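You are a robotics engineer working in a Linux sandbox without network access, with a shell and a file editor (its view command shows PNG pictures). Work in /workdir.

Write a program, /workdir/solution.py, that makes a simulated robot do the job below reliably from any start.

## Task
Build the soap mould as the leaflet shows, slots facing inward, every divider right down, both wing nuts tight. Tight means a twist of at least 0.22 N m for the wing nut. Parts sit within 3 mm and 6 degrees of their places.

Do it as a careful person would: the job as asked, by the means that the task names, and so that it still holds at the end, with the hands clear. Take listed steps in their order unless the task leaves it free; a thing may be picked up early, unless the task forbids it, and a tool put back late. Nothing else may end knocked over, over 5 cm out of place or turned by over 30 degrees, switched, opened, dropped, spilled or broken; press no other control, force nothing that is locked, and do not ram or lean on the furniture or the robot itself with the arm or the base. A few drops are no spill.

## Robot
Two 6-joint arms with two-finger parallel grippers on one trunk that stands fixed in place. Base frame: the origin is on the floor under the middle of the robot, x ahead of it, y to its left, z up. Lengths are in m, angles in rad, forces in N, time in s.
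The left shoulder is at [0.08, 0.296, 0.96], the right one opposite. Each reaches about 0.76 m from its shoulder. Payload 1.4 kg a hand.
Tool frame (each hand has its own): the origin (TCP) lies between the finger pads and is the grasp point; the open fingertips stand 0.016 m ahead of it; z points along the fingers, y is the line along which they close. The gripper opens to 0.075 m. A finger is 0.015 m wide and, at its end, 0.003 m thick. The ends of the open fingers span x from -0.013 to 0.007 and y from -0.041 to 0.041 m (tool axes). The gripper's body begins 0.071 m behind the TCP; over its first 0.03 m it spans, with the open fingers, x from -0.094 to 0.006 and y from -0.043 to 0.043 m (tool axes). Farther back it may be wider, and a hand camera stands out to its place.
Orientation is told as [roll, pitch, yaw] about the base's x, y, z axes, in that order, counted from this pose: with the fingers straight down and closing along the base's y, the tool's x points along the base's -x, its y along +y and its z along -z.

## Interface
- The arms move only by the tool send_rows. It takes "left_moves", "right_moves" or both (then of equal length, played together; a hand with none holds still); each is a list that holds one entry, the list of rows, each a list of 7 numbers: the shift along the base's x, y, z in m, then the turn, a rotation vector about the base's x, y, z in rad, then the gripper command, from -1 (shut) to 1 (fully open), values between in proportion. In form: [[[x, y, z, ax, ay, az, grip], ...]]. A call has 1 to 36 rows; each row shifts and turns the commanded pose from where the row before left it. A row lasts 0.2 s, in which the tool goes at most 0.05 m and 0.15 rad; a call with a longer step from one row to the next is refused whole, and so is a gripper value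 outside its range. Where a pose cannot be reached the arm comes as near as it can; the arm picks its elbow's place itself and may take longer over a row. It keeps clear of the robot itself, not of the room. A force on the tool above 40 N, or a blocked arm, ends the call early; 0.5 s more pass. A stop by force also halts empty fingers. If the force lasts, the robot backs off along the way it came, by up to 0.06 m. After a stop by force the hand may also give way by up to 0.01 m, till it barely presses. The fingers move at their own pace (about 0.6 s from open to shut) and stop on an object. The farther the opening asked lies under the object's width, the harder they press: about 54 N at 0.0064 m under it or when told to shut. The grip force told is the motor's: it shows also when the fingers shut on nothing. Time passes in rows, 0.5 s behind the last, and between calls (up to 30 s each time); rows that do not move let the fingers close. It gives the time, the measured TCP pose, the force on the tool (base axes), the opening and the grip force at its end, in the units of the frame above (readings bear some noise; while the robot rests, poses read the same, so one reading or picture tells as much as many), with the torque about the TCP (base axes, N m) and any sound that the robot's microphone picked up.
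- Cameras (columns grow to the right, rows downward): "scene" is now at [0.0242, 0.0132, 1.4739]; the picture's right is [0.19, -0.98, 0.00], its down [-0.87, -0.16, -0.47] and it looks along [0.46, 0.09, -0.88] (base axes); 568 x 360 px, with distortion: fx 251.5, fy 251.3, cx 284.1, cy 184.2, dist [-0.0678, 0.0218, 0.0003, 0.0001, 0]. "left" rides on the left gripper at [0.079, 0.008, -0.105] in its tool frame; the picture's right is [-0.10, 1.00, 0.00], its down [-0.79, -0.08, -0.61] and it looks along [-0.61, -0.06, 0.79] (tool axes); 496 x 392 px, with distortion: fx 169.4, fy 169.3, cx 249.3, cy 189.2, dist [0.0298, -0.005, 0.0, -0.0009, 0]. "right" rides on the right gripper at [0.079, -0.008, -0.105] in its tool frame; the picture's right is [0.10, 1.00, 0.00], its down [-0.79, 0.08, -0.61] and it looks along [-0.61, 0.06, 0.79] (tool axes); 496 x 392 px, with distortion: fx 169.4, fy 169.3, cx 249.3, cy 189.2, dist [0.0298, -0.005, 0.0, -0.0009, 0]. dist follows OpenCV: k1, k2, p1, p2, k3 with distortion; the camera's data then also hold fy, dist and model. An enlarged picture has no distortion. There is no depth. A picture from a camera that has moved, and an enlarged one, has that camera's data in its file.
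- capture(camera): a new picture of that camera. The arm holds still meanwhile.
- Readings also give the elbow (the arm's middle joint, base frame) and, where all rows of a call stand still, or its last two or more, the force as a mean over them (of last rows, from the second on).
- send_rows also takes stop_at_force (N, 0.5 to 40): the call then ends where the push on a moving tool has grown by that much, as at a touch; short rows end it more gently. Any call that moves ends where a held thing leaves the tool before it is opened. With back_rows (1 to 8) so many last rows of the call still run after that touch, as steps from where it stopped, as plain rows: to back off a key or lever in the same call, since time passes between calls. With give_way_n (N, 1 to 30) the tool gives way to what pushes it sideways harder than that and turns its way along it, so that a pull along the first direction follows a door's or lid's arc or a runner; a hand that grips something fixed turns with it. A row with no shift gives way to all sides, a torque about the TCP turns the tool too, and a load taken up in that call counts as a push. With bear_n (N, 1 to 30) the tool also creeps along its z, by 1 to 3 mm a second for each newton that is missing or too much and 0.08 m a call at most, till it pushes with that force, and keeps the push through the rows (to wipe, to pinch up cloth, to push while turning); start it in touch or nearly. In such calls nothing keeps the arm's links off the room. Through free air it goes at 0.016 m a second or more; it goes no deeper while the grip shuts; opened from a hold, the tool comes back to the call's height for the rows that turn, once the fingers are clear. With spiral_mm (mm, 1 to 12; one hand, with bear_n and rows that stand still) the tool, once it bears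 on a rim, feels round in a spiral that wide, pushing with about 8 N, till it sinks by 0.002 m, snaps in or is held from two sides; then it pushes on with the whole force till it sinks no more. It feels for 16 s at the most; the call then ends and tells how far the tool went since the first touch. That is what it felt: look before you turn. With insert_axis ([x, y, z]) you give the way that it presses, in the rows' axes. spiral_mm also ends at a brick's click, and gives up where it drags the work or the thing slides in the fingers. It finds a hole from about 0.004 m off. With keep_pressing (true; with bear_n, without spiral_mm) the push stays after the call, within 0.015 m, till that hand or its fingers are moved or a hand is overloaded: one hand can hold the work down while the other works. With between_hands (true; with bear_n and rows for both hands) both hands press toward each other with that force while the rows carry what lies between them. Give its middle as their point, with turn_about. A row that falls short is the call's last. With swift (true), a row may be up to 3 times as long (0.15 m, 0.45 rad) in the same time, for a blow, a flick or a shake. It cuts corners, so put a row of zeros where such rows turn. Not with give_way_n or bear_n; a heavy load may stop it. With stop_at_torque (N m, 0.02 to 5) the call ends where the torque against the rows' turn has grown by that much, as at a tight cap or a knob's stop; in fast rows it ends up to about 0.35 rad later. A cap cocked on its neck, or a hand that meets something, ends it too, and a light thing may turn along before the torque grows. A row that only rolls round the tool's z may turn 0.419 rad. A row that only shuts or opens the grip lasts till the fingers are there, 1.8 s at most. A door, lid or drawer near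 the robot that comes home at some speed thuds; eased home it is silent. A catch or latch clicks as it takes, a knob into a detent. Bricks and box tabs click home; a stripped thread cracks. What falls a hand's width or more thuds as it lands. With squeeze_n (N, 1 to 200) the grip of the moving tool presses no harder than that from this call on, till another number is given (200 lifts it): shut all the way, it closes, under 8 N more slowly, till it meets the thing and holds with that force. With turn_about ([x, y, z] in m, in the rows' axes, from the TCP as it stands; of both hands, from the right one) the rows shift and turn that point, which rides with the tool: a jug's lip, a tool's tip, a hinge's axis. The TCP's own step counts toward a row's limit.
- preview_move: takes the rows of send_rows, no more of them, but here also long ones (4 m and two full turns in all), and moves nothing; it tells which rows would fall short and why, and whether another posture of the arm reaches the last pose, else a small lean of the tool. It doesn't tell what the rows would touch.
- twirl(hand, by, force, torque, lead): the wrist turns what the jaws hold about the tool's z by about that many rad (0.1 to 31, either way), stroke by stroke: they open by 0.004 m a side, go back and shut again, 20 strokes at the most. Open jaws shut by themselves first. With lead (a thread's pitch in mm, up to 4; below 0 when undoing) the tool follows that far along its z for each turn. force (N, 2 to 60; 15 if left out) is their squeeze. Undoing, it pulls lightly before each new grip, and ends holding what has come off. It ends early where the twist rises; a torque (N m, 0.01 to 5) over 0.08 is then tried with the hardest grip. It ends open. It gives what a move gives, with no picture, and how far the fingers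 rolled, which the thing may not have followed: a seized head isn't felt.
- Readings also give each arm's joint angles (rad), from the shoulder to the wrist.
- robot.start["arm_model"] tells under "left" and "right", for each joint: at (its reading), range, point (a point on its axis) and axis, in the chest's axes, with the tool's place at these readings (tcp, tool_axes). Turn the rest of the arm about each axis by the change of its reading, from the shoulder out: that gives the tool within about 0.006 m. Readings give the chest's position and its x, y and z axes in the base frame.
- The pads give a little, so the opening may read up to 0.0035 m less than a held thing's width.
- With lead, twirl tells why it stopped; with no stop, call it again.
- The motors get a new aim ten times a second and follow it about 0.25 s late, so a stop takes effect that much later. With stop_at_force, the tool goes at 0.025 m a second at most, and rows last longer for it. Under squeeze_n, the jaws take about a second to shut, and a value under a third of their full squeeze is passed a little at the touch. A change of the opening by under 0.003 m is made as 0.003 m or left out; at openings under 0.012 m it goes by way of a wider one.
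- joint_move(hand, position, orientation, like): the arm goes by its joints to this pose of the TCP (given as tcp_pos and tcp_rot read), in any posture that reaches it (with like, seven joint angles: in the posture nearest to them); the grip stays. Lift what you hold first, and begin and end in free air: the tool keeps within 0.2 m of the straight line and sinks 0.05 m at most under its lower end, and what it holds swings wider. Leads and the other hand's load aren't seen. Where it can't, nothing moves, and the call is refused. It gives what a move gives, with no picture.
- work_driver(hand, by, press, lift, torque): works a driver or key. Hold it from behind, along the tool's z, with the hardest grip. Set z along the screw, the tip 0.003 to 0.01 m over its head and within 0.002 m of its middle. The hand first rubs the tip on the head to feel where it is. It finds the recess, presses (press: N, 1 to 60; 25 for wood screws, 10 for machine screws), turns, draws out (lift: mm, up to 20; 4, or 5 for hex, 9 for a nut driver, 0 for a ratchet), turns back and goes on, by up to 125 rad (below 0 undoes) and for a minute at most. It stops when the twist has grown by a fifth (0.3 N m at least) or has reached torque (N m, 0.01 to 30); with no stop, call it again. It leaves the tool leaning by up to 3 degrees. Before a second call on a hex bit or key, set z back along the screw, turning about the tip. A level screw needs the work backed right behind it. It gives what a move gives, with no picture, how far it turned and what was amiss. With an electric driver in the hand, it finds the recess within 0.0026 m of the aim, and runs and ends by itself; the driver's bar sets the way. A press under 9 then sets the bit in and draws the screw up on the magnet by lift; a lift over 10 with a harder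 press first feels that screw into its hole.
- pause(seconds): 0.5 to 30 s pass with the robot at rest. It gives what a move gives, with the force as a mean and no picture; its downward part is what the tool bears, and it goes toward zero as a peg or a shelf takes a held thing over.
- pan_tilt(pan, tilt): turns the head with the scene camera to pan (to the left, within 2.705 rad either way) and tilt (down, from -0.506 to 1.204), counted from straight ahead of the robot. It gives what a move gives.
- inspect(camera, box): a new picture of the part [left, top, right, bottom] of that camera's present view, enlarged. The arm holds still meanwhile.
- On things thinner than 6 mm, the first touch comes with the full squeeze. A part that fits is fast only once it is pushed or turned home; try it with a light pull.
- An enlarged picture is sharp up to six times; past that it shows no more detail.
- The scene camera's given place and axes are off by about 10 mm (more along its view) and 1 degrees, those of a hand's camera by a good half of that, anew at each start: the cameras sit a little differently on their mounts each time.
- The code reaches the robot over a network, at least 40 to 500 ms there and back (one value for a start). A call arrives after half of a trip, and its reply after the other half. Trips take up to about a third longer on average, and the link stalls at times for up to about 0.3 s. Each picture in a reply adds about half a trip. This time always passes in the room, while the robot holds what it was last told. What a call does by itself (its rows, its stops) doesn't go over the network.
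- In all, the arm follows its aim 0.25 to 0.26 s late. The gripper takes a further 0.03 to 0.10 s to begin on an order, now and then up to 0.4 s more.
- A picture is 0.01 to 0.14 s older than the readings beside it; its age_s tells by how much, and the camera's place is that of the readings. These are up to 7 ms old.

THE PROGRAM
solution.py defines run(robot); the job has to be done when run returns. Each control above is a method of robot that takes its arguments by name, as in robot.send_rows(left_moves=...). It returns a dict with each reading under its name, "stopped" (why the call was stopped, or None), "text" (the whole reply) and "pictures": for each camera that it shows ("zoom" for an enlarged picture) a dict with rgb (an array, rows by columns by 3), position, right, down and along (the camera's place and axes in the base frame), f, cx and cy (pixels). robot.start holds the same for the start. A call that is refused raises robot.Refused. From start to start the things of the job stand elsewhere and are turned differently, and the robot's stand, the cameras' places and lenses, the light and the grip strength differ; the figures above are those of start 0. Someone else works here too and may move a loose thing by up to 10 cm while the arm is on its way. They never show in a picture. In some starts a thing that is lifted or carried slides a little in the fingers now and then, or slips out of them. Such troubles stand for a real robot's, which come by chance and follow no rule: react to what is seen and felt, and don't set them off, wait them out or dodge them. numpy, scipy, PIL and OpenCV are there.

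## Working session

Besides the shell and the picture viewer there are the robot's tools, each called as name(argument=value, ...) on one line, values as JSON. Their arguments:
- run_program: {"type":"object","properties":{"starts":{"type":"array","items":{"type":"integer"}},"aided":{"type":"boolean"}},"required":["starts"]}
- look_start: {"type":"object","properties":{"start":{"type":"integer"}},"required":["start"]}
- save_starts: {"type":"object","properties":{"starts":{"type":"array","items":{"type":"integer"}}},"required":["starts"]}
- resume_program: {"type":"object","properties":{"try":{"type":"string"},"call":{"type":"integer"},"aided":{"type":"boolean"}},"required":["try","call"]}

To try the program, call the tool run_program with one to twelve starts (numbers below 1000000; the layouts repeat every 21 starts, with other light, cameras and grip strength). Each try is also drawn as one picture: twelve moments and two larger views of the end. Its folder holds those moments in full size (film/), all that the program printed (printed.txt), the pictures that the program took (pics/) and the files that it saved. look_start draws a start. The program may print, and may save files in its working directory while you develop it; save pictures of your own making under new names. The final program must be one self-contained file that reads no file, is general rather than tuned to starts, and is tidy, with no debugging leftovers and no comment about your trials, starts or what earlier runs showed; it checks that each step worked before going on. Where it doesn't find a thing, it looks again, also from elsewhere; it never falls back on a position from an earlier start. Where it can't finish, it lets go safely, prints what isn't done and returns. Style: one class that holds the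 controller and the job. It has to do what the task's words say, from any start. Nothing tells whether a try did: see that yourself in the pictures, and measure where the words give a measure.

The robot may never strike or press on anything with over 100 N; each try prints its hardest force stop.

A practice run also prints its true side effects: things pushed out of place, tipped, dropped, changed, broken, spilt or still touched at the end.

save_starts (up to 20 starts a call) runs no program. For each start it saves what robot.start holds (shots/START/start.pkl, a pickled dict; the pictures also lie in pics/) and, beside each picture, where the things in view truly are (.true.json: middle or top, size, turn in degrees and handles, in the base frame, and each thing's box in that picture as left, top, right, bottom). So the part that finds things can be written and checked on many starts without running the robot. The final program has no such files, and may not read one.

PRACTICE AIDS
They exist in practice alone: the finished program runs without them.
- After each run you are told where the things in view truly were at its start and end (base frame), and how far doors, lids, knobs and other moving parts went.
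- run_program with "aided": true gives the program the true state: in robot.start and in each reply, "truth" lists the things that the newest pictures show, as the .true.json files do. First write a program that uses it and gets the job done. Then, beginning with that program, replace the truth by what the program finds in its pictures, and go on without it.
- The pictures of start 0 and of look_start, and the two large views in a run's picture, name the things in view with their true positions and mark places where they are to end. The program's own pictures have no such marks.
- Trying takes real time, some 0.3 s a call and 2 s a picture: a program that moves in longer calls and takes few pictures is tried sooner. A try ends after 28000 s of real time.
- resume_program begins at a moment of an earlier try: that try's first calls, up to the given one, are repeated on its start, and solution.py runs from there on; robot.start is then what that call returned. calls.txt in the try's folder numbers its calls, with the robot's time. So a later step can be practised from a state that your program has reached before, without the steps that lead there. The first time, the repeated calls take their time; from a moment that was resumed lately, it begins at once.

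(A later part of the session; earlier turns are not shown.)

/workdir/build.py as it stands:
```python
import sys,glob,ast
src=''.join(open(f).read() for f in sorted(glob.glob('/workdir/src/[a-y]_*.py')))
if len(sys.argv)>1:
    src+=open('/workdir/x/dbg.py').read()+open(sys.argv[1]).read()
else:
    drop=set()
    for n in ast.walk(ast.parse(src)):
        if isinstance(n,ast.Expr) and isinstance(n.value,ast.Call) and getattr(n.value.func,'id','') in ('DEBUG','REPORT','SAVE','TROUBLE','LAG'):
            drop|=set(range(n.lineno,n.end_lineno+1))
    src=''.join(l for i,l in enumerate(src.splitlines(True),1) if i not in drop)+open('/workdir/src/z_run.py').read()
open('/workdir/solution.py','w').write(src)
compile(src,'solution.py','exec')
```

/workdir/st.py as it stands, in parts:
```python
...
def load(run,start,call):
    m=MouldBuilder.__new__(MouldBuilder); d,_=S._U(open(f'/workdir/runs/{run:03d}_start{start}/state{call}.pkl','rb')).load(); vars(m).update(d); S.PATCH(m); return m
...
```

```bash
cd /workdir && cat src/h_hand.py
```

```text
    # -------------------------------------------------------------- handling

    def approach(self, arm, part, tool, opening, sink=0.0):
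        """Brings the open jaws round a part, to a tool pose in its frame, looking twice on the way down."""
        arm.opening = opening
        self.travel(arm, inverse(arm.chain, raised(part.pose @ tool, 0.055))[0])
        tip = apply(part.pose @ tool, (0, 0, 0.016))
        over = min(apply(part.pose, part.shape.corners)[:, 2].max() - tip[2] + 0.008, 0.065)
        if part.on or part.shape in (BASE, NUT):
            there = self.look(arm, part, doubt=(6 * MM, 2 * DEG))
        else:
            there = self.choose(arm, part, look_alikes(part.shape, [part.pose], [0], part.shape.slides), 0.012)
        if there:
            self.settle(arm, raised(part.pose @ tool, over), within=2 * MM)
        if not (there and self.look(arm, part, doubt=(2 * MM, 1 * DEG))):
            raise Setback(f"the {part.shape.name} is no longer in its place")
        self.settle(arm, part.pose @ tool, within=1.5 * MM, tries=2)
        if sink:
            self.slide(arm, raised(part.pose @ tool, -sink), pace=0.1, shiver=0.7)
        miss = gap(self.tool(arm), part.pose @ tool)
        DEBUG('  approach miss', dev(inv(part.pose @ tool) @ self.tool(arm)), arm.force)
        if norm(miss[:3]) > 6 * MM + sink:
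            raise Setback(f"the jaws did not get round the {part.shape.name}")

    def pick(self, plan, part):
        """Takes a part up from where it lies, or out of the other hand."""
        arm, grasp, other = plan.arm, plan.grasp, self.other(plan.arm)
        self.failed.append(part.pose @ plan.approach)
        self.approach(arm, part, plan.approach, plan.opening, grasp.sink)
        self.grip(arm, 0, squeeze_n=grasp.squeeze)
        DEBUG('  width', arm.width, grasp.width)
        if abs(arm.width - grasp.width + 1 * MM) > 2.8 * MM:
            raise Setback(f"the jaws did not shut on the {part.shape.name}")
        self.failed.pop()
        miss = gap(np.eye(4), inv(self.tool(arm)) @ part.pose @ plan.approach) * (1, 0, 1, 0, 1, 0)
        part.haunt = part.on and (part.on, inv(part.on.pose) @ part.pose)
        part.held, part.on = pose(miss[:3], turn(miss[3:])) @ inv(grasp.tool), None
        arm.load, arm.grasped = part, arm.width
        if other.load:
            other.load = None
            self.release(other, min(other.width + 0.025, WIDE_OPEN))
            self.slide(other, self.tool(other) @ pose(-0.05 * UP), pace=0.3)
        self.slide(arm, raised(self.tool(arm), 0.02), raised(self.tool(arm), 0.06), pace=0.35)
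        self.check_load(arm)

    def check_load(self, arm):
        """Measures how the load sits in the jaws."""
        part = arm.load
        slack = SLIPPED * ((0.35, 1, 0.35, 1, 1, 1) if part.shape is NUT else 1)
        body = Record(shape=part.shape, pose=inv(arm.mount) @ part.held, held=True, slack=slack)
        view = self.picture(arm, apply(body.pose, part.shape.at))
        covers = [(jaws(round(arm.width / MM)), inv(arm.mount))]
        fit([view], np.eye(4), ROUGH, [body], covers, narrowing(0.04 * view.f))
        REPORT(self, arm, 'load', part)
        if made_out([body]):
            part.held = arm.mount @ body.pose

    def drop_load(self, arm):
        """Notes that the load no longer moves with the hand."""
        if arm.load:
            arm.load.pose, arm.load.held, arm.load = self.tool(arm) @ arm.load.held, None, None

    def release(self, arm, opening):
        """Takes the strain off the arm and opens the jaws."""
        self.glide(arm, self.posture(arm))
        self.drop_load(arm)
        self.grip(arm, opening)

    def withdraw(self, arm, lift=0.055):
        here = self.tool(arm)
        self.slide(arm, raised(here, 0.02), pace=0.25, shiver=0.7)
        self.slide(arm, raised(here, lift), pace=0.6)

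    def let_go(self, arm, lift=0.055):
        self.release(arm, min(arm.width + RELEASE, WIDE_OPEN))
        self.withdraw(arm, lift)

    def put_down(self, arm, frame):
        """Sets the load on the table."""
        part = arm.load
        self.travel(arm, inverse(arm.chain, raised(frame @ inv(part.held), 0.05))[0])
        self.check_load(arm)
        self.settle(arm, raised(frame @ inv(part.held), 0.008), within=2 * MM)
        self.slide(arm, raised(frame @ inv(part.held), -0.007), pace=0.15, shiver=0.7)
        DEBUG('  put', dev(inv(frame) @ self.tool(arm) @ part.held), arm.force)
        arm.fix = raised(arm.fix, TABLE - apply(self.tool(arm) @ part.held, part.shape.corners)[:, 2].min())
        self.let_go(arm)
        rest = max(part.shape.rests, key=lambda entry: entry[2, :3] @ part.pose[2, :3])
        place = part.pose @ inv(rest)
        part.pose, part.haunt = level(*place[:2, 3], TABLE, yaw_of(place)) @ rest, None
        if not self.look(arm, part):
            raise Setback(f"the {part.shape.name} did not stay as it was set down")

    def lay_down(self, arm):
        """Sets the load on any free place that its grasp allows, upright if it can be."""
        part = arm.load
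        for rests in ([np.eye(4)], part.shape.rests):
            frames, costs = self.spots(part, rests)
            frames = raised(frames, max(0, -apply(rests[0] @ inv(part.held), jaws(round(arm.width / MM)).corners)[:, 2].min()))
            cost, row = self.cheapest(arm, (frames @ inv(part.held))[:, None], costs[:, None], [arm.width + RELEASE], self.things())
            if cost[0] < np.inf:
                return self.put_down(arm, frames[row[0]])
        raise Setback(f"there is no place for the {part.shape.name}")

    def hold_out(self, arm, goals, extra):
        """Holds the load in the air, top side up. Returns the other hand's plan for taking it from there to a goal."""
        part, options = arm.load, []
        postures, room = inverse(arm.chain, IN_THE_AIR @ inv(part.held))
        for k in sorted(np.flatnonzero(room > 0.06), key=lambda each: -room[each] - 2 * IN_THE_AIR[each, 2, 2]):
            part.pose = IN_THE_AIR[k]
            if len(options) < 5 and (plan := self.plan(part, goals, extra)):
                options.append((plan.cost, postures[k], plan))
        if not options:
            raise Setback(f"the {part.shape.name} cannot be handed over")
        _, posture, plan = min(options, key=lambda option: option[0])
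        self.travel(arm, posture)
        self.check_load(arm)
        part.pose = self.tool(arm) @ part.held
        return plan

    def fetch(self, part, goals, extra=0.0):
        """Gets a part into a hand that can take it to one of the goals. Returns the plan for that."""
        for attempt in range(8):
            self.make_sure(part)
            fallen = part.pose[2, 2] < 0.7 and part.shape is not NUT
            plan = self.plan(part, IN_THE_AIR) if fallen else self.plan(part, goals, extra)
            awkward = not plan or plan.strain > 5 and attempt < 2 and self.lies_low(part)
            if awkward and not part.on and self.rake(part):
                continue
            if plan:
                self.pick(plan, part)
                if fallen:
                    plan = self.hold_out(plan.arm, goals, extra)
                    self.pick(plan, part)
                if plan.direct:
                    return plan
                self.put_down(plan.arm, plan.goal)
            elif part.on is self.block:
                self.move_block(-0.045 * np.sign(self.nearer_arm(part)[1] @ self.block.pose[:3, 1]))
        raise Setback(f"no grasp takes the {part.shape.name} to its place")

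    def set_aside(self, part):
        """Moves a part to a free place; a nut is stood up on the way."""
        leans = [turn([angle * DEG, 0, 0]) for angle in ((-22, 22) if part.shape is NUT else (0,))]
        rests = [pose(-UP * (part.shape.corners @ lean[2]).min(), lean) for lean in leans]
        frames, costs = self.spots(part, rests)
        plan = self.fetch(part, frames, costs[:, None])
        self.put_down(plan.arm, plan.goal)

    # -------------------------------------------------------------- shifting things along the table

    def plan_drag(self, ways, shift, things):
        """Chooses the arm and the way in for moving the shut jaws by a shift, or by the most of it, if any serve."""
        plans = []
        for arm, share in product(self.arms, (1, 0.6)):
            extra = self.effort(arm, pose(share * shift) @ ways.tools) + ways.costs + 8 * (1 - share)
            costs, rows = self.cheapest(arm, ways.tools, extra, ways.openings, things)
            way = rows[costs.argmin()], costs.argmin()
            plans.append(Record(cost=costs.min(), arm=arm, tool=ways.tools[way], opening=ways.openings[way], shift=share * shift))
        return min((plan for plan in plans if plan.cost < np.inf), key=lambda plan: plan.cost, default=None)

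    def drag(self, plan, part):
        """Carries out such a plan at a part. Returns how far the hand went."""
        if not plan:
            raise Setback(f"the {part.shape.name} is out of reach")
        arm = plan.arm
        self.approach(arm, part, inv(part.pose) @ plan.tool, plan.opening, 0 if plan.opening else 3 * MM)
        self.grip(arm, 0, squeeze_n=200)
        if plan.opening and arm.width < 1.5 * MM:
            raise Setback(f"the jaws did not shut on the {part.shape.name}")
        start = self.tool(arm)
        self.slide(arm, moved(start, plan.shift + unit(plan.shift) * (0.01 if part is self.base else 0.005)), pace=0.25)
        done = (self.tool(arm) - start)[:3, 3] * (1, 1, 0)
        DEBUG('  dragged', part.shape.name, arm.side, plan.shift * 1e3, done * 1e3, arm.force)
        self.let_go(arm, 0.075)
        return done

    def rake(self, part):
        """Pushes a part that is hard to reach toward the middle of the table with the shut jaws. Says if it could."""
        corners, middle = apply(part.pose, part.shape.corners), apply(part.pose, part.shape.middle)
        blocked = np.any([footprint(apply(frame, shape.corners), 0.02) for shape, frame in self.things(part)], 0)
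        wish = unit(np.array([0.38 - middle[0], np.clip(middle[1], -0.3, 0.3) - middle[1], 0]))
        way = min((turn(UP * angle * DEG) @ wish for angle in (0, 25, -25, 50, -50, 75, -75)),
                  key=lambda each: (blocked & footprint(np.vstack([corners, corners + 0.06 * each]))).sum() - 100 * each @ wish)
        rim = ((part.shape.high - part.shape.middle) / np.abs(way @ part.pose[:3, :3]).clip(1e-3)).min()
        outward = unit(self.nearer_arm(part)[1])
        axes = turn(UP * np.arctan2(outward[1], outward[0])) @ np.array(
            [turn([0, -lean * DEG, 0]) @ turn(UP * roll * DEG) @ FINGERS_DOWN
             for lean, roll in product((-25, 0, 15, 30, 40, 50), range(-90, 91, 45))])
        gaps = np.array([[0.012], [0.02], [0.028], [0.036]])
        tools = pose((middle - (rim + gaps) * way)[:, None] - 0.016 * axes[:, :, 2], axes)
        tools[..., 2, 3] += TABLE + 0.6 * (middle[2] - TABLE) - (tools[..., 2, :] @ TIP_ENDS.T).min(-1)
        plan = self.plan_drag(Record(tools=tools, costs=100 * gaps, openings=np.zeros(tools.shape[:2])), 0.08 * way, self.things())
        if plan:
            done = self.drag(plan, part)
            part.pose = moved(part.pose, done - 0.015 * way)
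            part.guesses = look_alikes(part.shape, [part.pose], [0] if part.shape is NUT else np.arange(-45, 46, 15) * DEG)
        return bool(plan)

    def move_block(self, way):
        """Shifts the block across its slots, by the nearest divider in it. block_shift sums up these ways."""
        group = self.group(self.block)
        part = min(group[1:], key=lambda each: norm(self.nearer_arm(each)[1]))
        self.make_sure(part)
        across = self.block.pose[:3, 1]
        plan = self.plan_drag(self.ways_in(part, part.shape.grasps), way * across, self.things(part))
        done = self.drag(plan, part)
        for member in group:
            member.pose = moved(member.pose, done)
        self.block_shift += done @ across
        self.block_shift *= abs(self.block_shift) > 0.012
        if not self.look(plan.arm, part, doubt=(8 * MM, 5 * DEG)):
            raise Setback("the divider block is not where it was pulled to")


    def choose_way(self):
        """Poses that lead the base, clear of the dividers' block, to where both arms can work all over it."""
        start, rack = self.base.pose, self.group(self.block)
        blocked = np.any([footprint(apply(part.pose, part.shape.corners)) for part in rack], 0)
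        space = cv2.distanceTransform((~blocked).astype(np.uint8), cv2.DIST_L2, 5) * CELL
        yaw = yaw_of(start) + wrap(np.pi / 2 - yaw_of(start), np.pi)
        rim, ways = BASE.at[BASE.at[:, 2] < 5 * MM], []
        loose = [apply(part.pose, part.shape.corners) for part in self.parts if part.shape in LOOSE and not part.on]
        for x, y in product(np.arange(0.35, 0.5, 0.01), np.arange(-0.06, 0.13, 0.02)):
            end = np.array([x, y, yaw])
            if not self.top[cells_of(apply(level(x, y, TABLE, yaw), 1.08 * rim))].all():
                continue
            first, studs = np.r_[start[:2, 3], yaw_of(start)], level(x, y, TABLE, yaw) @ np.array(NUT.seats)
            stretch = cdist(studs[:, :2, 3], [arm.chain.points[0, :2] for arm in self.arms]).min(1).max()
            for bend, via in enumerate(((first + end) / 2, (x, first[1], yaw), (first[0], y, yaw))):
                way = [level(a, b, TABLE, c) for a, b, c in np.r_[np.linspace(first, via, 12), np.linspace(via, end, 12)]]
                gaps = np.array([space[cells_of(apply(frame, rim))].min() for frame in way])
                tight = (min(0.04, gaps[0]) - gaps.min()).clip(0) + (0.04 - gaps[-1]).clip(0)
                swept = np.concatenate([apply(frame, 1.25 * rim[::8]) for frame in way])
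                inside = hull_planes(np.vstack([swept - UP, swept + UP]))[None]
                in_the_way = sum(depth_in(inside, corners).max() > 0 for corners in loose)
                ways.append((2 * x + abs(y) + 0.02 * bool(bend) + 8 * tight + 0.04 * in_the_way + 30 * max(0, stretch - 0.44), way))
        if not ways:
            raise Setback("there is no room to work on the base")
        return min(ways, key=lambda entry: entry[0])[1]

    def pull_base(self, stud, shift):
        """Pulls the base along the table by one of its studs."""
        ways = self.ways_in(self.base, [grasp for grasp in BASE.grasps if grasp.tool[0, 3] * stud[0] > 0])
        plan = self.plan_drag(ways, shift, self.things())
        done = self.drag(plan, self.base)
        before, lever = self.base.pose, 1.8 * self.base.pose[:3, :3] @ stud
        spin = np.arctan2(np.cross(lever, done)[2], lever @ (lever + done))
        self.base.pose = about(apply(before, stud), UP * spin, done) @ before
        if not self.look(plan.arm, self.base, doubt=(15 * MM, 6 * DEG)):
            raise Setback("the base is not where it was pulled to")
        DEBUG('  spin', spin / DEG, wrap(yaw_of(self.base.pose) - yaw_of(before)) / DEG)

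    def bring_base(self):
        """Clears the way and draws the base within good reach."""
        way = self.choose_way()
        self.reserved = np.any([footprint(apply(frame, BASE.corners), 0.025) for frame in way], 0)
        for part in self.parts:
            if part.shape in LOOSE and not part.on and (self.reserved & footprint(apply(part.pose, part.shape.corners))).any():
                self.set_aside(part)
        studs = np.array([seat[:3, 3] for seat in NUT.seats])
        track = np.array([apply(frame, studs) for frame in way])
        for _ in range(30):
            shifts = track - apply(self.base.pose, studs)
            lengths = norm(shifts, axis=2).max(1)
            DEBUG('base', self.base.pose[:2, 3] * 1e3, yaw_of(self.base.pose) / DEG, 'left', lengths[-1])
            if lengths[-1] < 0.015:
                self.reserved, self.base.done, self.workplace = False, True, self.base.pose
                return
            ahead = shifts[np.flatnonzero(lengths <= max(0.075, lengths.min() + 0.02))[-1]]
            pull = norm(ahead, axis=1) + 0.3 * (ahead * unit(studs * (1, 0, 0) @ self.base.pose[:3, :3].T)).sum(1)
            self.pull_base(studs[pull.argmax()], ahead[pull.argmax()])
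        raise Setback("the base would not come nearer")

    # -------------------------------------------------------------- fitting the parts

    def watch(self, arm, part, frame, tools):
        """Brings an arm's camera to where it sees best how high a part is. The other hand keeps to the tool poses."""
        other, point = self.other(arm), apply(frame, part.shape.middle + UP * part.shape.drop / 2)
        hands = [self.hand(tool, other.width, other.load) for tool in tools]
        bones = [skeleton(other.chain, self.solve(other, tool)[0]) for tool in tools]
        arm.fix, arm.opening, options = np.eye(4), WIDE_OPEN, []
        postures = self.vantages(arm, point, 0.26)
        along, across, up = (((forward(arm.chain, postures) @ arm.mount)[:, :3, 3] - point) @ frame[:3, :3]).T ** 2
        across += along * (1 if part.shape is NUT else 0.05)
        for posture in postures[np.argsort(-across / (across + up) / np.sqrt(along + across + up))]:
            tool = forward(arm.chain, posture)
            hand = self.hand(tool, WIDE_OPEN)
            if (all(norm(posture - option[1]) > 0.3 for option in options)
                    and min(elbow_room(skeleton(arm.chain, posture), each) for each in bones) > 0
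                    and self.room(hand, sum(hands, []), 0.05) >= 0.05 and self.room(hand, self.things()) >= 0.03):
                back = inv(tool @ arm.mount)
                scene = [(shape, back @ place) for shape, place in self.things() + hands[0] + hand[:1]]
                rises = edges_in_sight(part.shape, back @ frame, scene)[1][:, 2]
                options.append((np.square(rises).sum() / norm(apply(back, point)), posture))
                if len(options) == 15:
                    break
        if options:
            self.travel(arm, max(options, key=lambda option: option[0])[1], alone=False)
        DEBUG('  watch', np.array([round(o[0]) for o in options]), self.camera(arm)[:3, 3])

    def side_view(self, arm, part):
        """Measures with an arm's camera how high and how level a part is over the base. Returns its pose, if seen."""
        other, camera = self.other(arm), self.camera(arm)
        frame = self.tool(other) @ part.held if other.load else part.pose
        bodies = [self.body(each) for each in self.group(self.base) if each is not part]
        bodies.append(Record(shape=part.shape, pose=frame, held=False, slack=SINKING))
        hands = self.hand(self.tool(other), other.width) + self.hand(self.tool(arm), arm.width)[:1]
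        covers = [(shape, inv(camera) @ place) for shape, place in hands + [self.floor]]
        points = apply(self.base.pose, BASE.at)
        points = points[norm((points - frame[:3, 3])[:, :2], axis=1) < 0.04 + 2 * part.shape.high[0]]
        view = self.picture(arm, apply(inv(camera), np.vstack([points, apply(frame, part.shape.corners)])), 9)
        result = fit([view], camera, 3 * STEADY, bodies, covers, narrowing(0.03 * view.f))
        REPORT(self, arm, 'side', part)
        DEBUG('   change', dev(inv(frame) @ bodies[-1].pose))
        if not made_out(bodies[:-1]) or bodies[-1].support < 20:
            return None
        arm.fix = result.camera @ inv(camera) @ arm.fix
        if other.load:
            part.held = inv(self.tool(other)) @ bodies[-1].pose
        if other.load and part.shape in WALLS:
            turned = Record(shape=part.shape, pose=bodies[-1].pose @ HALF_TURN, held=False, slack=PLAY)
            fit([view], result.camera, STEADY, bodies[:-1] + [turned], covers, (3, 2))
            DEBUG('   facing', bodies[-1].score - turned.score)
            if turned.score > bodies[-1].score + CLEAR_LEAD:
                part.held = part.held @ HALF_TURN
                raise Setback(f"the {part.shape.name} faces the wrong way")
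        return bodies[-1].pose

    def over_seat(self, arm, seat, height, aside=(0, 0)):
        """The tool's pose that has the load at a height over its seat."""
        return self.base.pose @ seat @ pose((*aside, height)) @ inv(arm.load.held)

    def sight_seat(self, arm, seat, doubt):
        """Measures the load and its seat through the holding hand's camera, the end under the camera closely."""
        part = arm.load
        points = np.vstack([apply(frame, part.shape.at) for frame in (self.base.pose @ seat, self.tool(arm) @ part.held)])
        _, down, along = apply(inv(self.camera(arm)), points).T
        nearest = points[down / along < (down / along).min() + 0.25]
        spots = [points, nearest] if doubt[0] < 3 * MM else [np.vstack([points, apply(self.base.pose, BASE.corners)])]
        if not self.look(arm, self.base, *spots, doubt=doubt):
            raise Setback("the base is no longer in its place")

    def height_over(self, arm, part, seat):
        """How far the part's higher end is from being right down, as an arm's camera sees it or the other arm feels it."""
        frame, other = self.side_view(arm, part), self.other(arm)
        if frame is None and not other.load:
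            return np.inf
        frame = inv(self.base.pose @ seat) @ (self.tool(other) @ part.held if other.load else frame)
        DEBUG('  at', dev(frame), other.force)
        return frame[2, 3] + abs(frame[2, 0]) * part.shape.high[0]

    def line_up(self, arm, seat):
        """Brings the load over its seat, which is a pose in the base's frame."""
        self.travel(arm, inverse(arm.chain, self.over_seat(arm, seat, max(arm.load.shape.drop + 0.025, 0.05)))[0])
        self.check_load(arm)
        self.sight_seat(arm, seat, (6 * MM, 2 * DEG))

    def feel_in(self, arm, seat, rim, radius):
        """Sets the load lightly on a rim at a height over its seat, and circles there so that it drops in."""
        self.settle(arm, self.over_seat(arm, seat, rim + 0.005))
        self.sight_seat(arm, seat, (2 * MM, 0.7 * DEG))
        self.settle(arm, self.over_seat(arm, seat, rim + 0.0015), within=0.9 * MM)
        DEBUG('  from', dev(inv(self.base.pose @ seat) @ self.tool(arm) @ arm.load.held))
        circling = [self.over_seat(arm, seat, rim - 0.004, radius * np.sin(k * np.pi / 24) * np.array([np.cos(k), np.sin(k)]))
                    for k in range(24 if radius else 1)]
        self.slide(arm, *circling, self.over_seat(arm, seat, rim - 0.009), pace=0.05, shiver=1)

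    def lower(self, arm, seat, depth, more_tools=()):
        """Lowers the load into its seat, watched by the other hand, until it is less than a depth over it."""
        part, rim, other = arm.load, arm.load.shape.drop, self.other(arm)
        self.line_up(arm, seat)
        part.haunt = None if part.shape is NUT else (self.base, seat)
        tools = [self.over_seat(arm, seat, height) for height in (0, 0.04, 0.09)]
        self.watch(other, part, self.base.pose @ seat, [*tools, *more_tools])
        self.side_view(other, part)
        for radius in FEELING:
            self.feel_in(arm, seat, rim, radius)
            height = self.height_over(other, part, seat)
            if height < rim - 2.2 * MM:
                self.slide(arm, self.over_seat(arm, seat, depth - 0.011), pace=0.12, shiver=1, stop_at_force=15)
                height = self.height_over(other, part, seat)
            if height < depth:
                return
            rim = min(height, part.shape.drop)
        raise Setback(f"the {part.shape.name} would not go in")

    def insert(self, arm, seat):
        """Puts the load into its seat, lets go, and makes sure that it is right down."""
        part, other = arm.load, self.other(arm)
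        self.lower(arm, seat, 3.3 * MM)
        self.let_go(arm)
        part.pose, part.on = self.base.pose @ seat, self.base
        if self.height_over(other, part, seat) > 1.8 * MM:
            self.rest(other)
            self.watch(arm, part, part.pose, [self.tool(other)])
            if (height := self.height_over(arm, part, seat)) > 2 * MM:
                part.pose = raised(part.pose, min(height, 0.005))
                raise Setback(f"the {part.shape.name} did not stay right down")

    def free_seats(self, part):
        placed = [inv(self.base.pose) @ other.pose for other in self.group(self.base)
                  if other.shape is part.shape and other is not part]
        return [seat for seat in part.shape.seats if all(norm((seat - frame)[:2, 3]) > 0.025 for frame in placed)]

    def fit_in(self, part):
        """Puts a part into one of the free seats."""
        seats = self.free_seats(part)
        if part.shape not in WALLS:
            seats += [seat @ HALF_TURN for seat in seats]
        while self.block_shift and self.group(part) == [self.block, part]:
            self.move_block(-np.clip(self.block_shift, -0.05, 0.05))
        plan = self.fetch(part, self.base.pose @ np.array(seats))
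        self.insert(plan.arm, seats[plan.index])
        part.done = True
```

```bash
cd /workdir && cat src/i_nut.py src/j_job.py src/z_run.py
```

```text
    # -------------------------------------------------------------- the wing nuts

    def turning(self, seat, height, yaws, tool=TURNING[0].tool):
        """The tool's poses on a nut at a height over its seat, for each of some yaws."""
        return self.base.pose @ seat @ pose(UP * height, turn(np.outer(yaws, UP))) @ tool

    def stands(self, seats):
        """For each arm and nut's seat: the effort of a stroke, the arm, and the seat turned to face that arm."""
        for arm, seat in product(self.arms, seats):
            x, y, _ = seat[:3, 3] - apply(inv(self.base.pose), arm.chain.points[0])
            facing = level(*seat[:3, 3], np.arctan2(y, x))
            yield self.effort(arm, self.turning(facing, 0, STROKE), 0.02).max(), arm, facing

    def heading(self, seat, frame):
        """The yaw of a pose against a seat."""
        return yaw_of(inv(self.base.pose @ seat) @ frame)

    def leave_nut(self, arm, part, seat, opening):
        """Opens the jaws round a nut that is on its stud."""
        yaw = self.heading(seat, self.tool(arm) @ part.held)
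        self.release(arm, opening)
        part.pose = self.base.pose @ seat @ level(0, 0, part.thread + 1 * MM, yaw)

    def start_nut(self, part):
        """Stands a nut up and slips it on a free stud. It stays in the jaws if they have it by its boss."""
        for _ in range(5):
            self.make_sure(part)
            if part.pose[2, 2] > 0.7:
                break
            self.set_aside(part)
        else:
            raise Setback("the wing nut would not stand up")
        goals = list(product(self.stands(self.free_seats(part)), range(0, 360, 30)))
        extra = np.full((2, len(goals), len(NUT.grasps)), BY_THE_WINGS)
        extra[..., -len(TURNING):] = np.inf
        for k, ((effort, arm, _), yaw) in enumerate(goals):
            extra[self.arms.index(arm), k, -len(TURNING):] = effort / 2 if yaw % 180 == 90 else np.inf
        seats = np.array([stand[2] @ level(0, 0, 0, yaw * DEG) for stand, yaw in goals])
        plan = self.fetch(part, self.base.pose @ seats, extra)
        arm, seat = plan.arm, goals[plan.index][0][2]
        if plan.grasp.width == TURNING[0].width:
            part.held = part.held @ level(0, 0, 0, np.pi * (part.held[0, 0] > 0))
            self.lower(arm, seat @ level(0, 0, 0, STROKE[0]), STARTED, self.turning(seat, 0.01, STROKE[::3]))
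            part.pose, part.on, part.thread = self.tool(arm) @ part.held, self.base, THREAD
        else:
            self.lower(arm, seats[plan.index], STARTED)
            part.on, part.thread = self.base, THREAD
            self.leave_nut(arm, part, seat, arm.width + RELEASE)
            self.withdraw(arm)

    def swivel(self, arm, seat, height, yaw):
        """Turns the open jaws round a stud to a yaw."""
        now = self.heading(seat, self.tool(arm) @ inv(TURNING[0].tool))
        self.slide(arm, *self.turning(seat, height, np.linspace(now, yaw, 9)))

    def feel_bar(self, arm, seat):
        """Sets the open fingertips on the bar beside a stud. That tells their height better than any picture does."""
        along = wrap(-yaw_of(seat), np.pi)
        touching = self.turning(seat, -2.5 * MM, [along])[0]
        self.swivel(arm, seat, 0.01, along)
        self.settle(arm, raised(touching, 0.005))
        self.slide(arm, raised(touching, -0.009), pace=0.1, shiver=0.7)
        DEBUG('  bar felt', dev(inv(touching) @ self.tool(arm)), arm.force)
        arm.fix, arm.doubt = raised(arm.fix, (touching - self.tool(arm))[2, 3]), STEADY / 1000
        self.slide(arm, raised(touching, 0.012), pace=0.4)

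    def take_nut(self, arm, part, seat):
        """Turns the open jaws back round a nut on its stud and shuts them on it."""
        def yaw():
            return wrap(self.heading(seat, part.pose) - 15 * DEG, np.pi) + 15 * DEG

        if arm.doubt is STEADY:
            self.feel_bar(arm, seat)
        self.swivel(arm, seat, part.thread + 0.009, yaw())
        for spin in (0, 12, -24, 36, -48, 72, -96, 120, -144):
            part.pose = part.pose @ level(0, 0, 0, spin * DEG)
            if self.look(arm, part, apply(part.pose, box(*[-0.02, 0.02] * 3)), doubt=(2.5 * MM, 1 * DEG)):
                break
        else:
            raise Setback("the wing nut is not on its stud")
        if abs(spin) > 12:
            self.swivel(arm, seat, part.thread + 0.009, yaw())
        arm.opening = ROUND_BOSS
        if self.settle(arm, self.turning(seat, max(part.thread - 1 * MM, 2 * MM), [yaw()])[0], tries=6) > 2.5 * MM:
            raise Setback("the jaws did not get round the wing nut")
        self.grip(arm, 0, squeeze_n=200)
        DEBUG('  nut', round(part.thread * 1e3, 2), dev(inv(self.base.pose @ seat) @ part.pose), dev(inv(self.turning(seat, 0, [yaw()])[0]) @ self.tool(arm)), 'width', arm.width)
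        if abs(arm.width - TURNING[0].width + 1 * MM) > 2.2 * MM:
            raise Setback("the jaws did not shut on the wing nut")
        part.held = inv(self.tool(arm)) @ self.base.pose @ seat @ level(0, 0, part.thread, yaw())
        arm.load, arm.grasped = part, arm.width

    def twist(self, arm):
        """The mean torque against a clockwise turn, with the hand at rest."""
        readings = []
        for _ in range(3):
            self.send(arm, [arm.aim] * 2)
            readings.append(arm.torque[2])
        return np.mean(readings)

    def stroke(self, arm, seat, idle):
        """Turns the held nut by up to half a turn. Says whether it is tight; idle collects the free torques."""
        part = arm.load

        def yaw():
            return self.heading(seat, self.tool(arm) @ part.held)

        tool, first = inv(part.held), yaw()
        height = max(part.thread - 2 * MM, TURNING[0].tool[2, 3] - tool[2, 3] + 1 * MM)
        stopped = self.slide(arm, *self.turning(seat, height, np.linspace(first, STROKE[-1], 13)[1:], tool),
                             pace=0.7 if part.thread > 2 * MM else 0.25, stop_at_torque=0.15)
        part.thread = max(0, part.thread - PITCH * (first - yaw()) / (2 * np.pi))
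        if not stopped:
            idle.append(arm.torque[2])
            return False
        friction, start = np.clip(np.median(idle), 0.04, 0.15), self.base.pose
        for step in np.arange(yaw(), STROKE[-1], -8 * DEG):
            self.slide(arm, *self.turning(seat, height, [step - 8 * DEG], tool), pace=0.2)
            twist = self.twist(arm) - friction
            DEBUG('  twist', round(step / DEG), round(twist, 3), 'friction', friction, 'lag', ((arm.aim - arm.angles) / DEG).round(1)[5])
            if twist > TIGHT + 0.02:
                self.look(arm, self.base, doubt=(4 * MM, 4 * DEG))
                spun = abs(wrap(yaw_of(self.base.pose) - yaw_of(start))) > 4 * DEG
                if twist > TIGHT + 0.12 or spun:
                    return True
        return False

    def fasten(self, part):
        """Screws a nut down in strokes of half a turn until it is tight. Its thread is how far it has yet to go."""
        if not part.on:
            self.start_nut(part)
        seat = min(NUT.seats, key=lambda each: norm((self.base.pose @ each - part.pose)[:3, 3]))
        _, arm, seat = min(self.stands([seat]), key=lambda stand: (not stand[1].load, stand[0]))
        if arm.load:
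            self.rest(self.other(arm))
        else:
            arm.opening = ROUND_WINGS
            self.travel(arm, inverse(arm.chain, self.turning(seat, 0.06, STROKE[:1])[0])[0])
            if not self.look(arm, self.base, doubt=(6 * MM, 2 * DEG)):
                raise Setback("the base is no longer in its place")
            self.settle(arm, self.turning(seat, 0.02, STROKE[:1])[0], within=2 * MM)
            self.look(arm, self.base, doubt=(3 * MM, 1 * DEG))
        idle = [0.08]
        for _ in range(24):
            if not arm.load:
                self.take_nut(arm, part, seat)
            tight = self.stroke(arm, seat, idle)
            self.leave_nut(arm, part, seat, ROUND_WINGS)
            if tight and part.thread > THREAD / 2:
                raise Setback("the wing nut has stuck high on its stud")
            if tight:
                part.done = True
                return self.withdraw(arm)
        raise Setback("the wing nut would not go tight")

    # -------------------------------------------------------------- the whole job

    def free_hands(self):
        """Empties both hands and folds the arms. A part that is still well held is set down first."""
        for arm in self.arms:
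            if arm.load and (arm.load.on or arm.width < arm.grasped - 2 * MM):
                self.drop_load(arm)
            if self.tool(arm)[2, 3] < TABLE + 0.12:
                if not arm.load:
                    self.release(arm, min(arm.width + RELEASE, WIDE_OPEN))
                self.withdraw(arm)
        for arm in self.arms:
            if arm.load:
                self.lay_down(arm)
        for arm in self.arms:
            self.rest(arm)

    def recover(self):
        """Finds out anew where everything is."""
        self.free_hands()
        for part in self.parts:
            part.lost = part.shape is not LEAFLET
        self.search_table(self.survey())
        if self.base.done and not any(part.shape is BAR for part in self.group(self.base)):
            self.base.done = norm(apply(self.base.pose, BASE.corners) - apply(self.workplace, BASE.corners), axis=1).max() < 0.04

    def work(self):
        """Goes through the leaflet's steps from wherever the job stands."""
        if self.parts:
            self.recover()
        else:
            self.take_stock()
        SAVE(self, 'stock')
        if not self.base.done:
            self.bring_base()
            SAVE(self, 'base')
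        for shape in LOOSE:
            while left := [part for part in self.parts if part.shape is shape and not part.done]:
                part = max(left, key=lambda each: (each.on is self.base, not each.on,
                                                   norm(self.nearer_arm(each)[1]) * (1 if each.on else -1)))
                (self.fasten if shape is NUT else self.fit_in)(part)
                SAVE(self, shape.name)

    def build(self):
        """Works until the job is done, or until several setbacks in a row have brought it no further."""
        progress = []
        while len(progress) < PATIENCE or max(progress[1 - PATIENCE:]) > max(progress[:1 - PATIENCE]):
            try:
                self.work()
                break
            except Exception as trouble:
                print(f"Setback: {trouble}.")
                progress.append(sum(part.done for part in self.parts))
                TROUBLE(self)
        self.finish()

    def finish(self):
        """Lets go of everything, and tells how the job stands."""
        for _ in range(3):
            with suppress(Exception):
                self.free_hands()
                break
        left = [part.shape.name for part in self.parts if part.shape in LOOSE and not part.done]
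        if left or not self.parts:
            print(f"Not done: {', '.join(left) or 'the whole mould'}.")
        else:
            print("The mould is built.")


def run(robot):
    MouldBuilder(robot).build()
```

```bash
cd /workdir && cat t_plan.py st.py ed.py; cat s.py; ls shots | head -30; python3 - <<'E'
import json,glob
for s in range(20):
    seen={}
    for f in sorted(glob.glob(f'/workdir/shots/{s}/pics/*.true.json')):
        d=json.load(open(f))
        if s==0 and not seen: print(str(d)[:400])
        break
E
```

```text
import sys,time
from st import *
import solution as S
class Stop(Exception): pass
def app(self,arm,part,tool,opening,sink=0):
    T=part.pose@tool; print('APPROACH',arm.side,part.shape.name,T[:3,3],'z',T[:3,2],'x',T[:3,0],opening,sink,'tip rel',apply(tool,(0,0,.016))*1e3); raise Stop
MouldBuilder.approach=app
MouldBuilder.make_sure=lambda s,p:None
for run,st,call,shape in ((39,10,425,SPINE),(40,17,547,BAR),(39,11,523,BAR),(40,19,611,BAR),(40,18,578,NUT)):
    m=load(run,st,call); part=[p for p in m.parts if p.shape is shape and not p.done][0]
    print('==',st,part.pose[:3,3],part.pose[2,:3],yaw_of(part.pose)/DEG,'base',m.base.pose[:2,3]); t=time.time()
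    try: (m.set_aside if shape is NUT else m.fit_in)(part)
    except Stop: pass
    except Setback as e: print('setback',e)
    print(time.time()-t)
    if st==19:
        plan=m.plan(part,IN_THE_AIR); plan.arm.load=part; part.held=inv(plan.grasp.tool); plan.arm.width=plan.grasp.width
        m.travel=lambda a,q:print('travel',q/DEG); m.check_load=lambda a:None
        seats=m.free_seats(part); seats+=[s@level(0,0,0,np.pi) for s in seats]; t=time.time()
        m.hold_out(plan.arm,m.base.pose@np.array(seats),0); print(time.time()-t)
"""load a saved state offline: m=load(run,start,call)"""
import solution as S, numpy as np
from solution import *
def load(run,start,call):
    m=MouldBuilder.__new__(MouldBuilder); d,_=S._U(open(f'/workdir/runs/{run:03d}_start{start}/state{call}.pkl','rb')).load(); vars(m).update(d); S.PATCH(m); return m
import glob,json,pickle,cv2
def pic(f):
    d=json.load(open(f[:-4]+'.json')); d['rgb']=cv2.imread(f)[...,::-1].copy(); return d
def wides(run,start):
    """list of the wide pictures of a run: (file, side, call)"""
    fs=sorted(glob.glob(f'/workdir/runs/{run:03d}_start{start}/pics/*_left.png')+glob.glob(f'/workdir/runs/{run:03d}_start{start}/pics/*_right.png'),key=lambda f:int(f.split('/')[-1].split('_')[0]))
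    fs=[f for f in fs if int(f.split('/')[-1].split('_')[0])>0]
    calls=[int(l.split()[0]) for l in open(f'/workdir/runs/{run:03d}_start{start}/calls.txt') if l.strip().endswith('capture')]
    return [(f,f[:-4].split('_')[-1],c) for f,c in zip(fs[len(fs)-len(calls):],calls)]
NOM={}
def shots_of(m,run,start,c0,c1):
    out=[]
    for f,side,c in wides(run,start):
        if c0<=c<=c1:
            arm=m.arms[side=='right']
            if side not in NOM:
                s=pickle.load(open('/workdir/shots/0/start.pkl','rb')); NOM[side]=inv(MouldBuilder.read_pose(s,side))@make_view(s['pictures'][side],TABLE_GREEN).stated
            v=make_view(pic(f),arm.table); out.append(Record(arm=arm,angles=inverse(arm.chain,v.stated@inv(NOM[side]))[0],view=v))
    return out
def sub(f,*pairs):
    p='/workdir/src/'+f if '/' not in f else '/workdir/'+f
    s=open(p).read()
    for a,b in zip(pairs[::2],pairs[1::2]):
        if s.count(a)!=1: print('!!',f,s.count(a),'matches:',a[:70])
        s=s.replace(a,b)
    open(p,'w').write(s)
def between(f,a,b,new):
    p='/workdir/src/'+f if '/' not in f else '/workdir/'+f; s=open(p).read(); i=s.index(a); j=s.index(b,i+1) if b else len(s)
    open(p,'w').write(s[:i]+new+s[j:])
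"""compact log: python3 s.py RUN [START] [pattern]"""
import sys,glob,re
for d in sorted(sum((glob.glob(f'runs/{int(r):03d}_start*') for r in (range(int(sys.argv[1].split('-')[0]),int(sys.argv[1].split('-')[-1])+1))),[])):
    L=open(d+'/printed.txt').read().split('\n'); out=[]; tries=0; picks=0; dr=0
    for l in L:
        if l.startswith('  from'): tries+=1
        if l.startswith('plan'): picks+=1
        if l.startswith('  dragged'): dr+=1
        m=re.match(r'== saved (.*) call (\d+)',l)
        if m:
            out.append(f"{''.join(w[0] for w in m[1].split())}{m[2]}:{picks}p{tries}t"+(f'{dr}d' if dr else '')); tries=picks=dr=0
        if l.startswith(('Setback','  in ','Not done','The mould','gave up','Nothing')) or 'Error' in l: out.append('\n    '+l[:170].replace('build > work > ','')+'\n    '*l.startswith('  in'))
    print(d[5:],' '.join(out))
0
1
10
11
12
13
14
15
16
17
18
19
2
3
4
5
6
7
8
9
{'time_s': 0.0, 'things': [{'name': 'mould base', 'centre': [0.509, 0.13, 0.784], 'size': [0.27, 0.15, 0.088], 'yaw': -90.0, 'tilt': 0, 'foot_top_z': [0.74, 0.828], 'box': [144, 158, 268, 218]}, {'name': 'long mould side', 'centre': [0.327, 0.382, 0.764], 'size': [0.244, 0.012, 0.048], 'yaw': 92.0, 'tilt': 0, 'foot_top_z': [0.74, 0.788], 'box': [258, 79, 420, 121]}, {'name': 'short mould end', 'ce
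```

```bash
cd /workdir && python3 build.py && awk 'length>120 {print FNR": "length": "$0}' solution.py | cut -c1-175; python3 - <<'E'
import json,glob
import numpy as np
for s in range(20):
    seen=[]
    for f in sorted(glob.glob(f'/workdir/shots/{s}/pics/*.true.json')):
        for t in json.load(open(f))['things']:
            if not any(t['name']==u['name'] and t['centre']==u['centre'] for u in seen): seen.append(t)
    g=lambda n:' '.join('%d,%d,%d'%(t['centre'][0]*100,t['centre'][1]*100,t['yaw']) for t in seen if t['name']==n)
    print(s,'B',g('mould base'),'K',g('long divider'),'L',g('leaflet'),'n',len(seen))
E
```

```text
156: 121:                   corners=corners, low=corners.min(0), high=corners.max(0), middle=(corners.min(0) + corners.max(0)) / 2,
422: 123:             searches += [(k, s) for view in views if (s := search_edges(view, shape, frame, sight, reach, reach <= close))]
462: 121:         results.append(close_in(views, camera, doubt, [Record(**vars(body)) for body in bodies], covers, reaches, close))
515: 124:                   [box(a * way, b * way, 2, 6, 8, 48) for a, b in ((2.7, 41.8), (47.2, 86.3), (97.7, 122)) for way in BOTH])
516: 134: END = make_shape("short end", LIGHT, [box(-50, 50, -5, 1, 0, 40)] + [box(2.7 * way, 50 * way, 1, 5, 0, 40) for way in BOTH], step=2.0)
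519: 139: CROSS = make_shape("cross divider", PURPLE, [box(-50, 50, -2, 2, 18.5, 36), upright_plate(((-16, 36), (-14, 54), (14, 54), (16, 36)), 2)] +
521: 122: BAR = make_shape("clamp bar", DARK, [box(-68, 68, -9, 9, 6, 16)] + [box(60 * way, 68 * way, -9, 9, 0, 6) for way in BOTH],
528: 137: LEAFLET = make_shape("leaflet", WHITE, [np.array([[x, y, z] for x in (-210, 210) for y, z in ((-97, 0), (97, 0), (0, 270), (50, 270))])],
548: 126:     kind.yaws = np.radians({GOLD: [0, 180, *range(30, 180, 30), *range(210, 360, 30)], LIGHT: [0, 180]}.get(kind.colour, [0]))
572: 121:     return [Record(tool=pose(np.multiply(place, MM), facing @ turn(UP * flip) @ turn([0, -tilt * DEG, 0]) @ FINGERS_DOWN)
594: 127: NUT.grasps = pinches(37, [(0, 0, 14, 0)], range(-130, 131, 5), turn(UP * np.pi / 2), pad=(1, 13), spare=16, sink=4, squeeze=20)
734: 121:             total += worth * share.take(np.add.outer(cells @ (CELLS[0], 1), index), mode="clip").sum(1, dtype=np.float32)
847: 130:                       offsets=np.zeros(6), fix=np.eye(4), doubt=STEADY, opening=WIDE_OPEN, load=None, resting=False, astray=False,
986: 127:                 self.note(self.robot.joint_move(hand=arm.side, position=tool[:3, 3].tolist(), orientation=orientation.tolist(),
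1264: 123:             if best and (ranking := self.choose(arm, part, look_alikes(shape, best, shape.yaws[:2], shape.slides), 0.007)):
1341: 129:                        for along in np.linspace(-length, length, 11)], 0) - np.ptp(apply(rests[0], part.shape.corners)[:, 1]) / 2
1342: 121:         costs = 2 * norm(places[:, :2, 3] - part.pose[:2, 3], axis=1) + 30 * (0.05 - gaps).clip(0) + 3 * np.abs(x - 0.38)
1343: 129:         costs += 20 * (np.min([norm(places[:, :2, 3] - arm.chain.points[0, :2], axis=1) for arm in self.arms], 0) - 0.42).clip(0)
1379: 124:         puts = [self.cheapest(arm, table, self.effort(arm, table) + [grasp.cost for grasp in grasps] + more, narrow, things)
1383: 125:             frames, detours = self.spots(part, NUT.rests[:1] if part.shape is NUT and part.pose[2, 2] < 0.7 else [np.eye(4)])
1391: 130:                     stops = [self.cheapest(arm, table[k], np.where(pick[0] < np.inf, detours[k] + onward, np.inf), narrow, things)
1490: 127:             frames = raised(frames, max(0, -apply(rests[0] @ inv(part.held), jaws(round(arm.width / MM)).corners)[:, 2].min()))
1491: 132:             cost, row = self.cheapest(arm, (frames @ inv(part.held))[:, None], costs[:, None], [arm.width + RELEASE], self.things())
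1550: 130:             plans.append(Record(cost=costs.min(), arm=arm, tool=ways.tools[way], opening=ways.openings[way], shift=share * shift))
1574: 128:                   key=lambda each: (blocked & footprint(np.vstack([corners, corners + 0.06 * each]))).sum() - 100 * each @ wish)
1583: 131:         plan = self.plan_drag(Record(tools=tools, costs=100 * gaps, openings=np.zeros(tools.shape[:2])), 0.08 * way, self.things())
1587: 123:             part.guesses = look_alikes(part.shape, [part.pose], [0] if part.shape is NUT else np.arange(-45, 46, 15) * DEG)
1621: 122:                 way = [level(a, b, TABLE, c) for a, b, c in np.r_[np.linspace(first, via, 12), np.linspace(via, end, 12)]]
1627: 132:                 ways.append((2 * x + abs(y) + 0.02 * bool(bend) + 8 * tight + 0.04 * in_the_way + 30 * max(0, stretch - 0.44), way))
1648: 127:             if part.shape in LOOSE and not part.on and (self.reserved & footprint(apply(part.pose, part.shape.corners))).any():
1721: 122:         points = np.vstack([apply(frame, part.shape.at) for frame in (self.base.pose @ seat, self.tool(arm) @ part.held)])
1729: 123:         """How far the part's higher end is from being right down, as an arm's camera sees it or the other arm feels it."""
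1747: 126:         circling = [self.over_seat(arm, seat, rim - 0.004, radius * np.sin(k * np.pi / 24) * np.array([np.cos(k), np.sin(k)]))
1975: 129:             self.base.done = norm(apply(self.base.pose, BASE.corners) - apply(self.workplace, BASE.corners), axis=1).max() < 0.04
0 B 50,13,-90 K 58,-16,-58 L  n 14
1 B 51,-9,-113 K 39,-40,-120 L  n 14
2 B 48,4,-67 K 53,-24,-106 L  n 14
3 B 55,6,100 K 57,-24,-64 L  n 14
4 B 58,17,94 K 57,-14,-74 L  n 14
5 B 49,-11,94 K 53,-41,-104 L 76,-19,-81 n 15
6 B 60,12,99 K 57,-23,-70 L  n 14
7 B 53,-5,-100 K 57,-31,-74 L  n 14
8 B 46,12,90 K 60,-18,-123 L  n 13
9 B 54,10,84 K 61,-16,-72 L  n 14
10 B 46,-11,-92 K 68,-37,-96 L  n 13
11 B 65,6,-85 K 55,-21,-66 L  n 14
12 B 46,5,-74 K 40,-25,-104 L  n 14
13 B 49,14,9 K 56,-11,-64 L  n 14
14 B 51,11,-85 K 56,-15,-82 L  n 14
15 B 54,-6,63 K 52,-36,-95 L  n 14
16 B 61,2,-90 K 55,-23,-61 L  n 14
17 B 53,-6,-95 K 61,-37,-117 L  n 14
18 B 45,0,-72 K 32,-29,-110 L  n 14
19 B 51,1,-90 K 51,-28,-70 L  n 14
```

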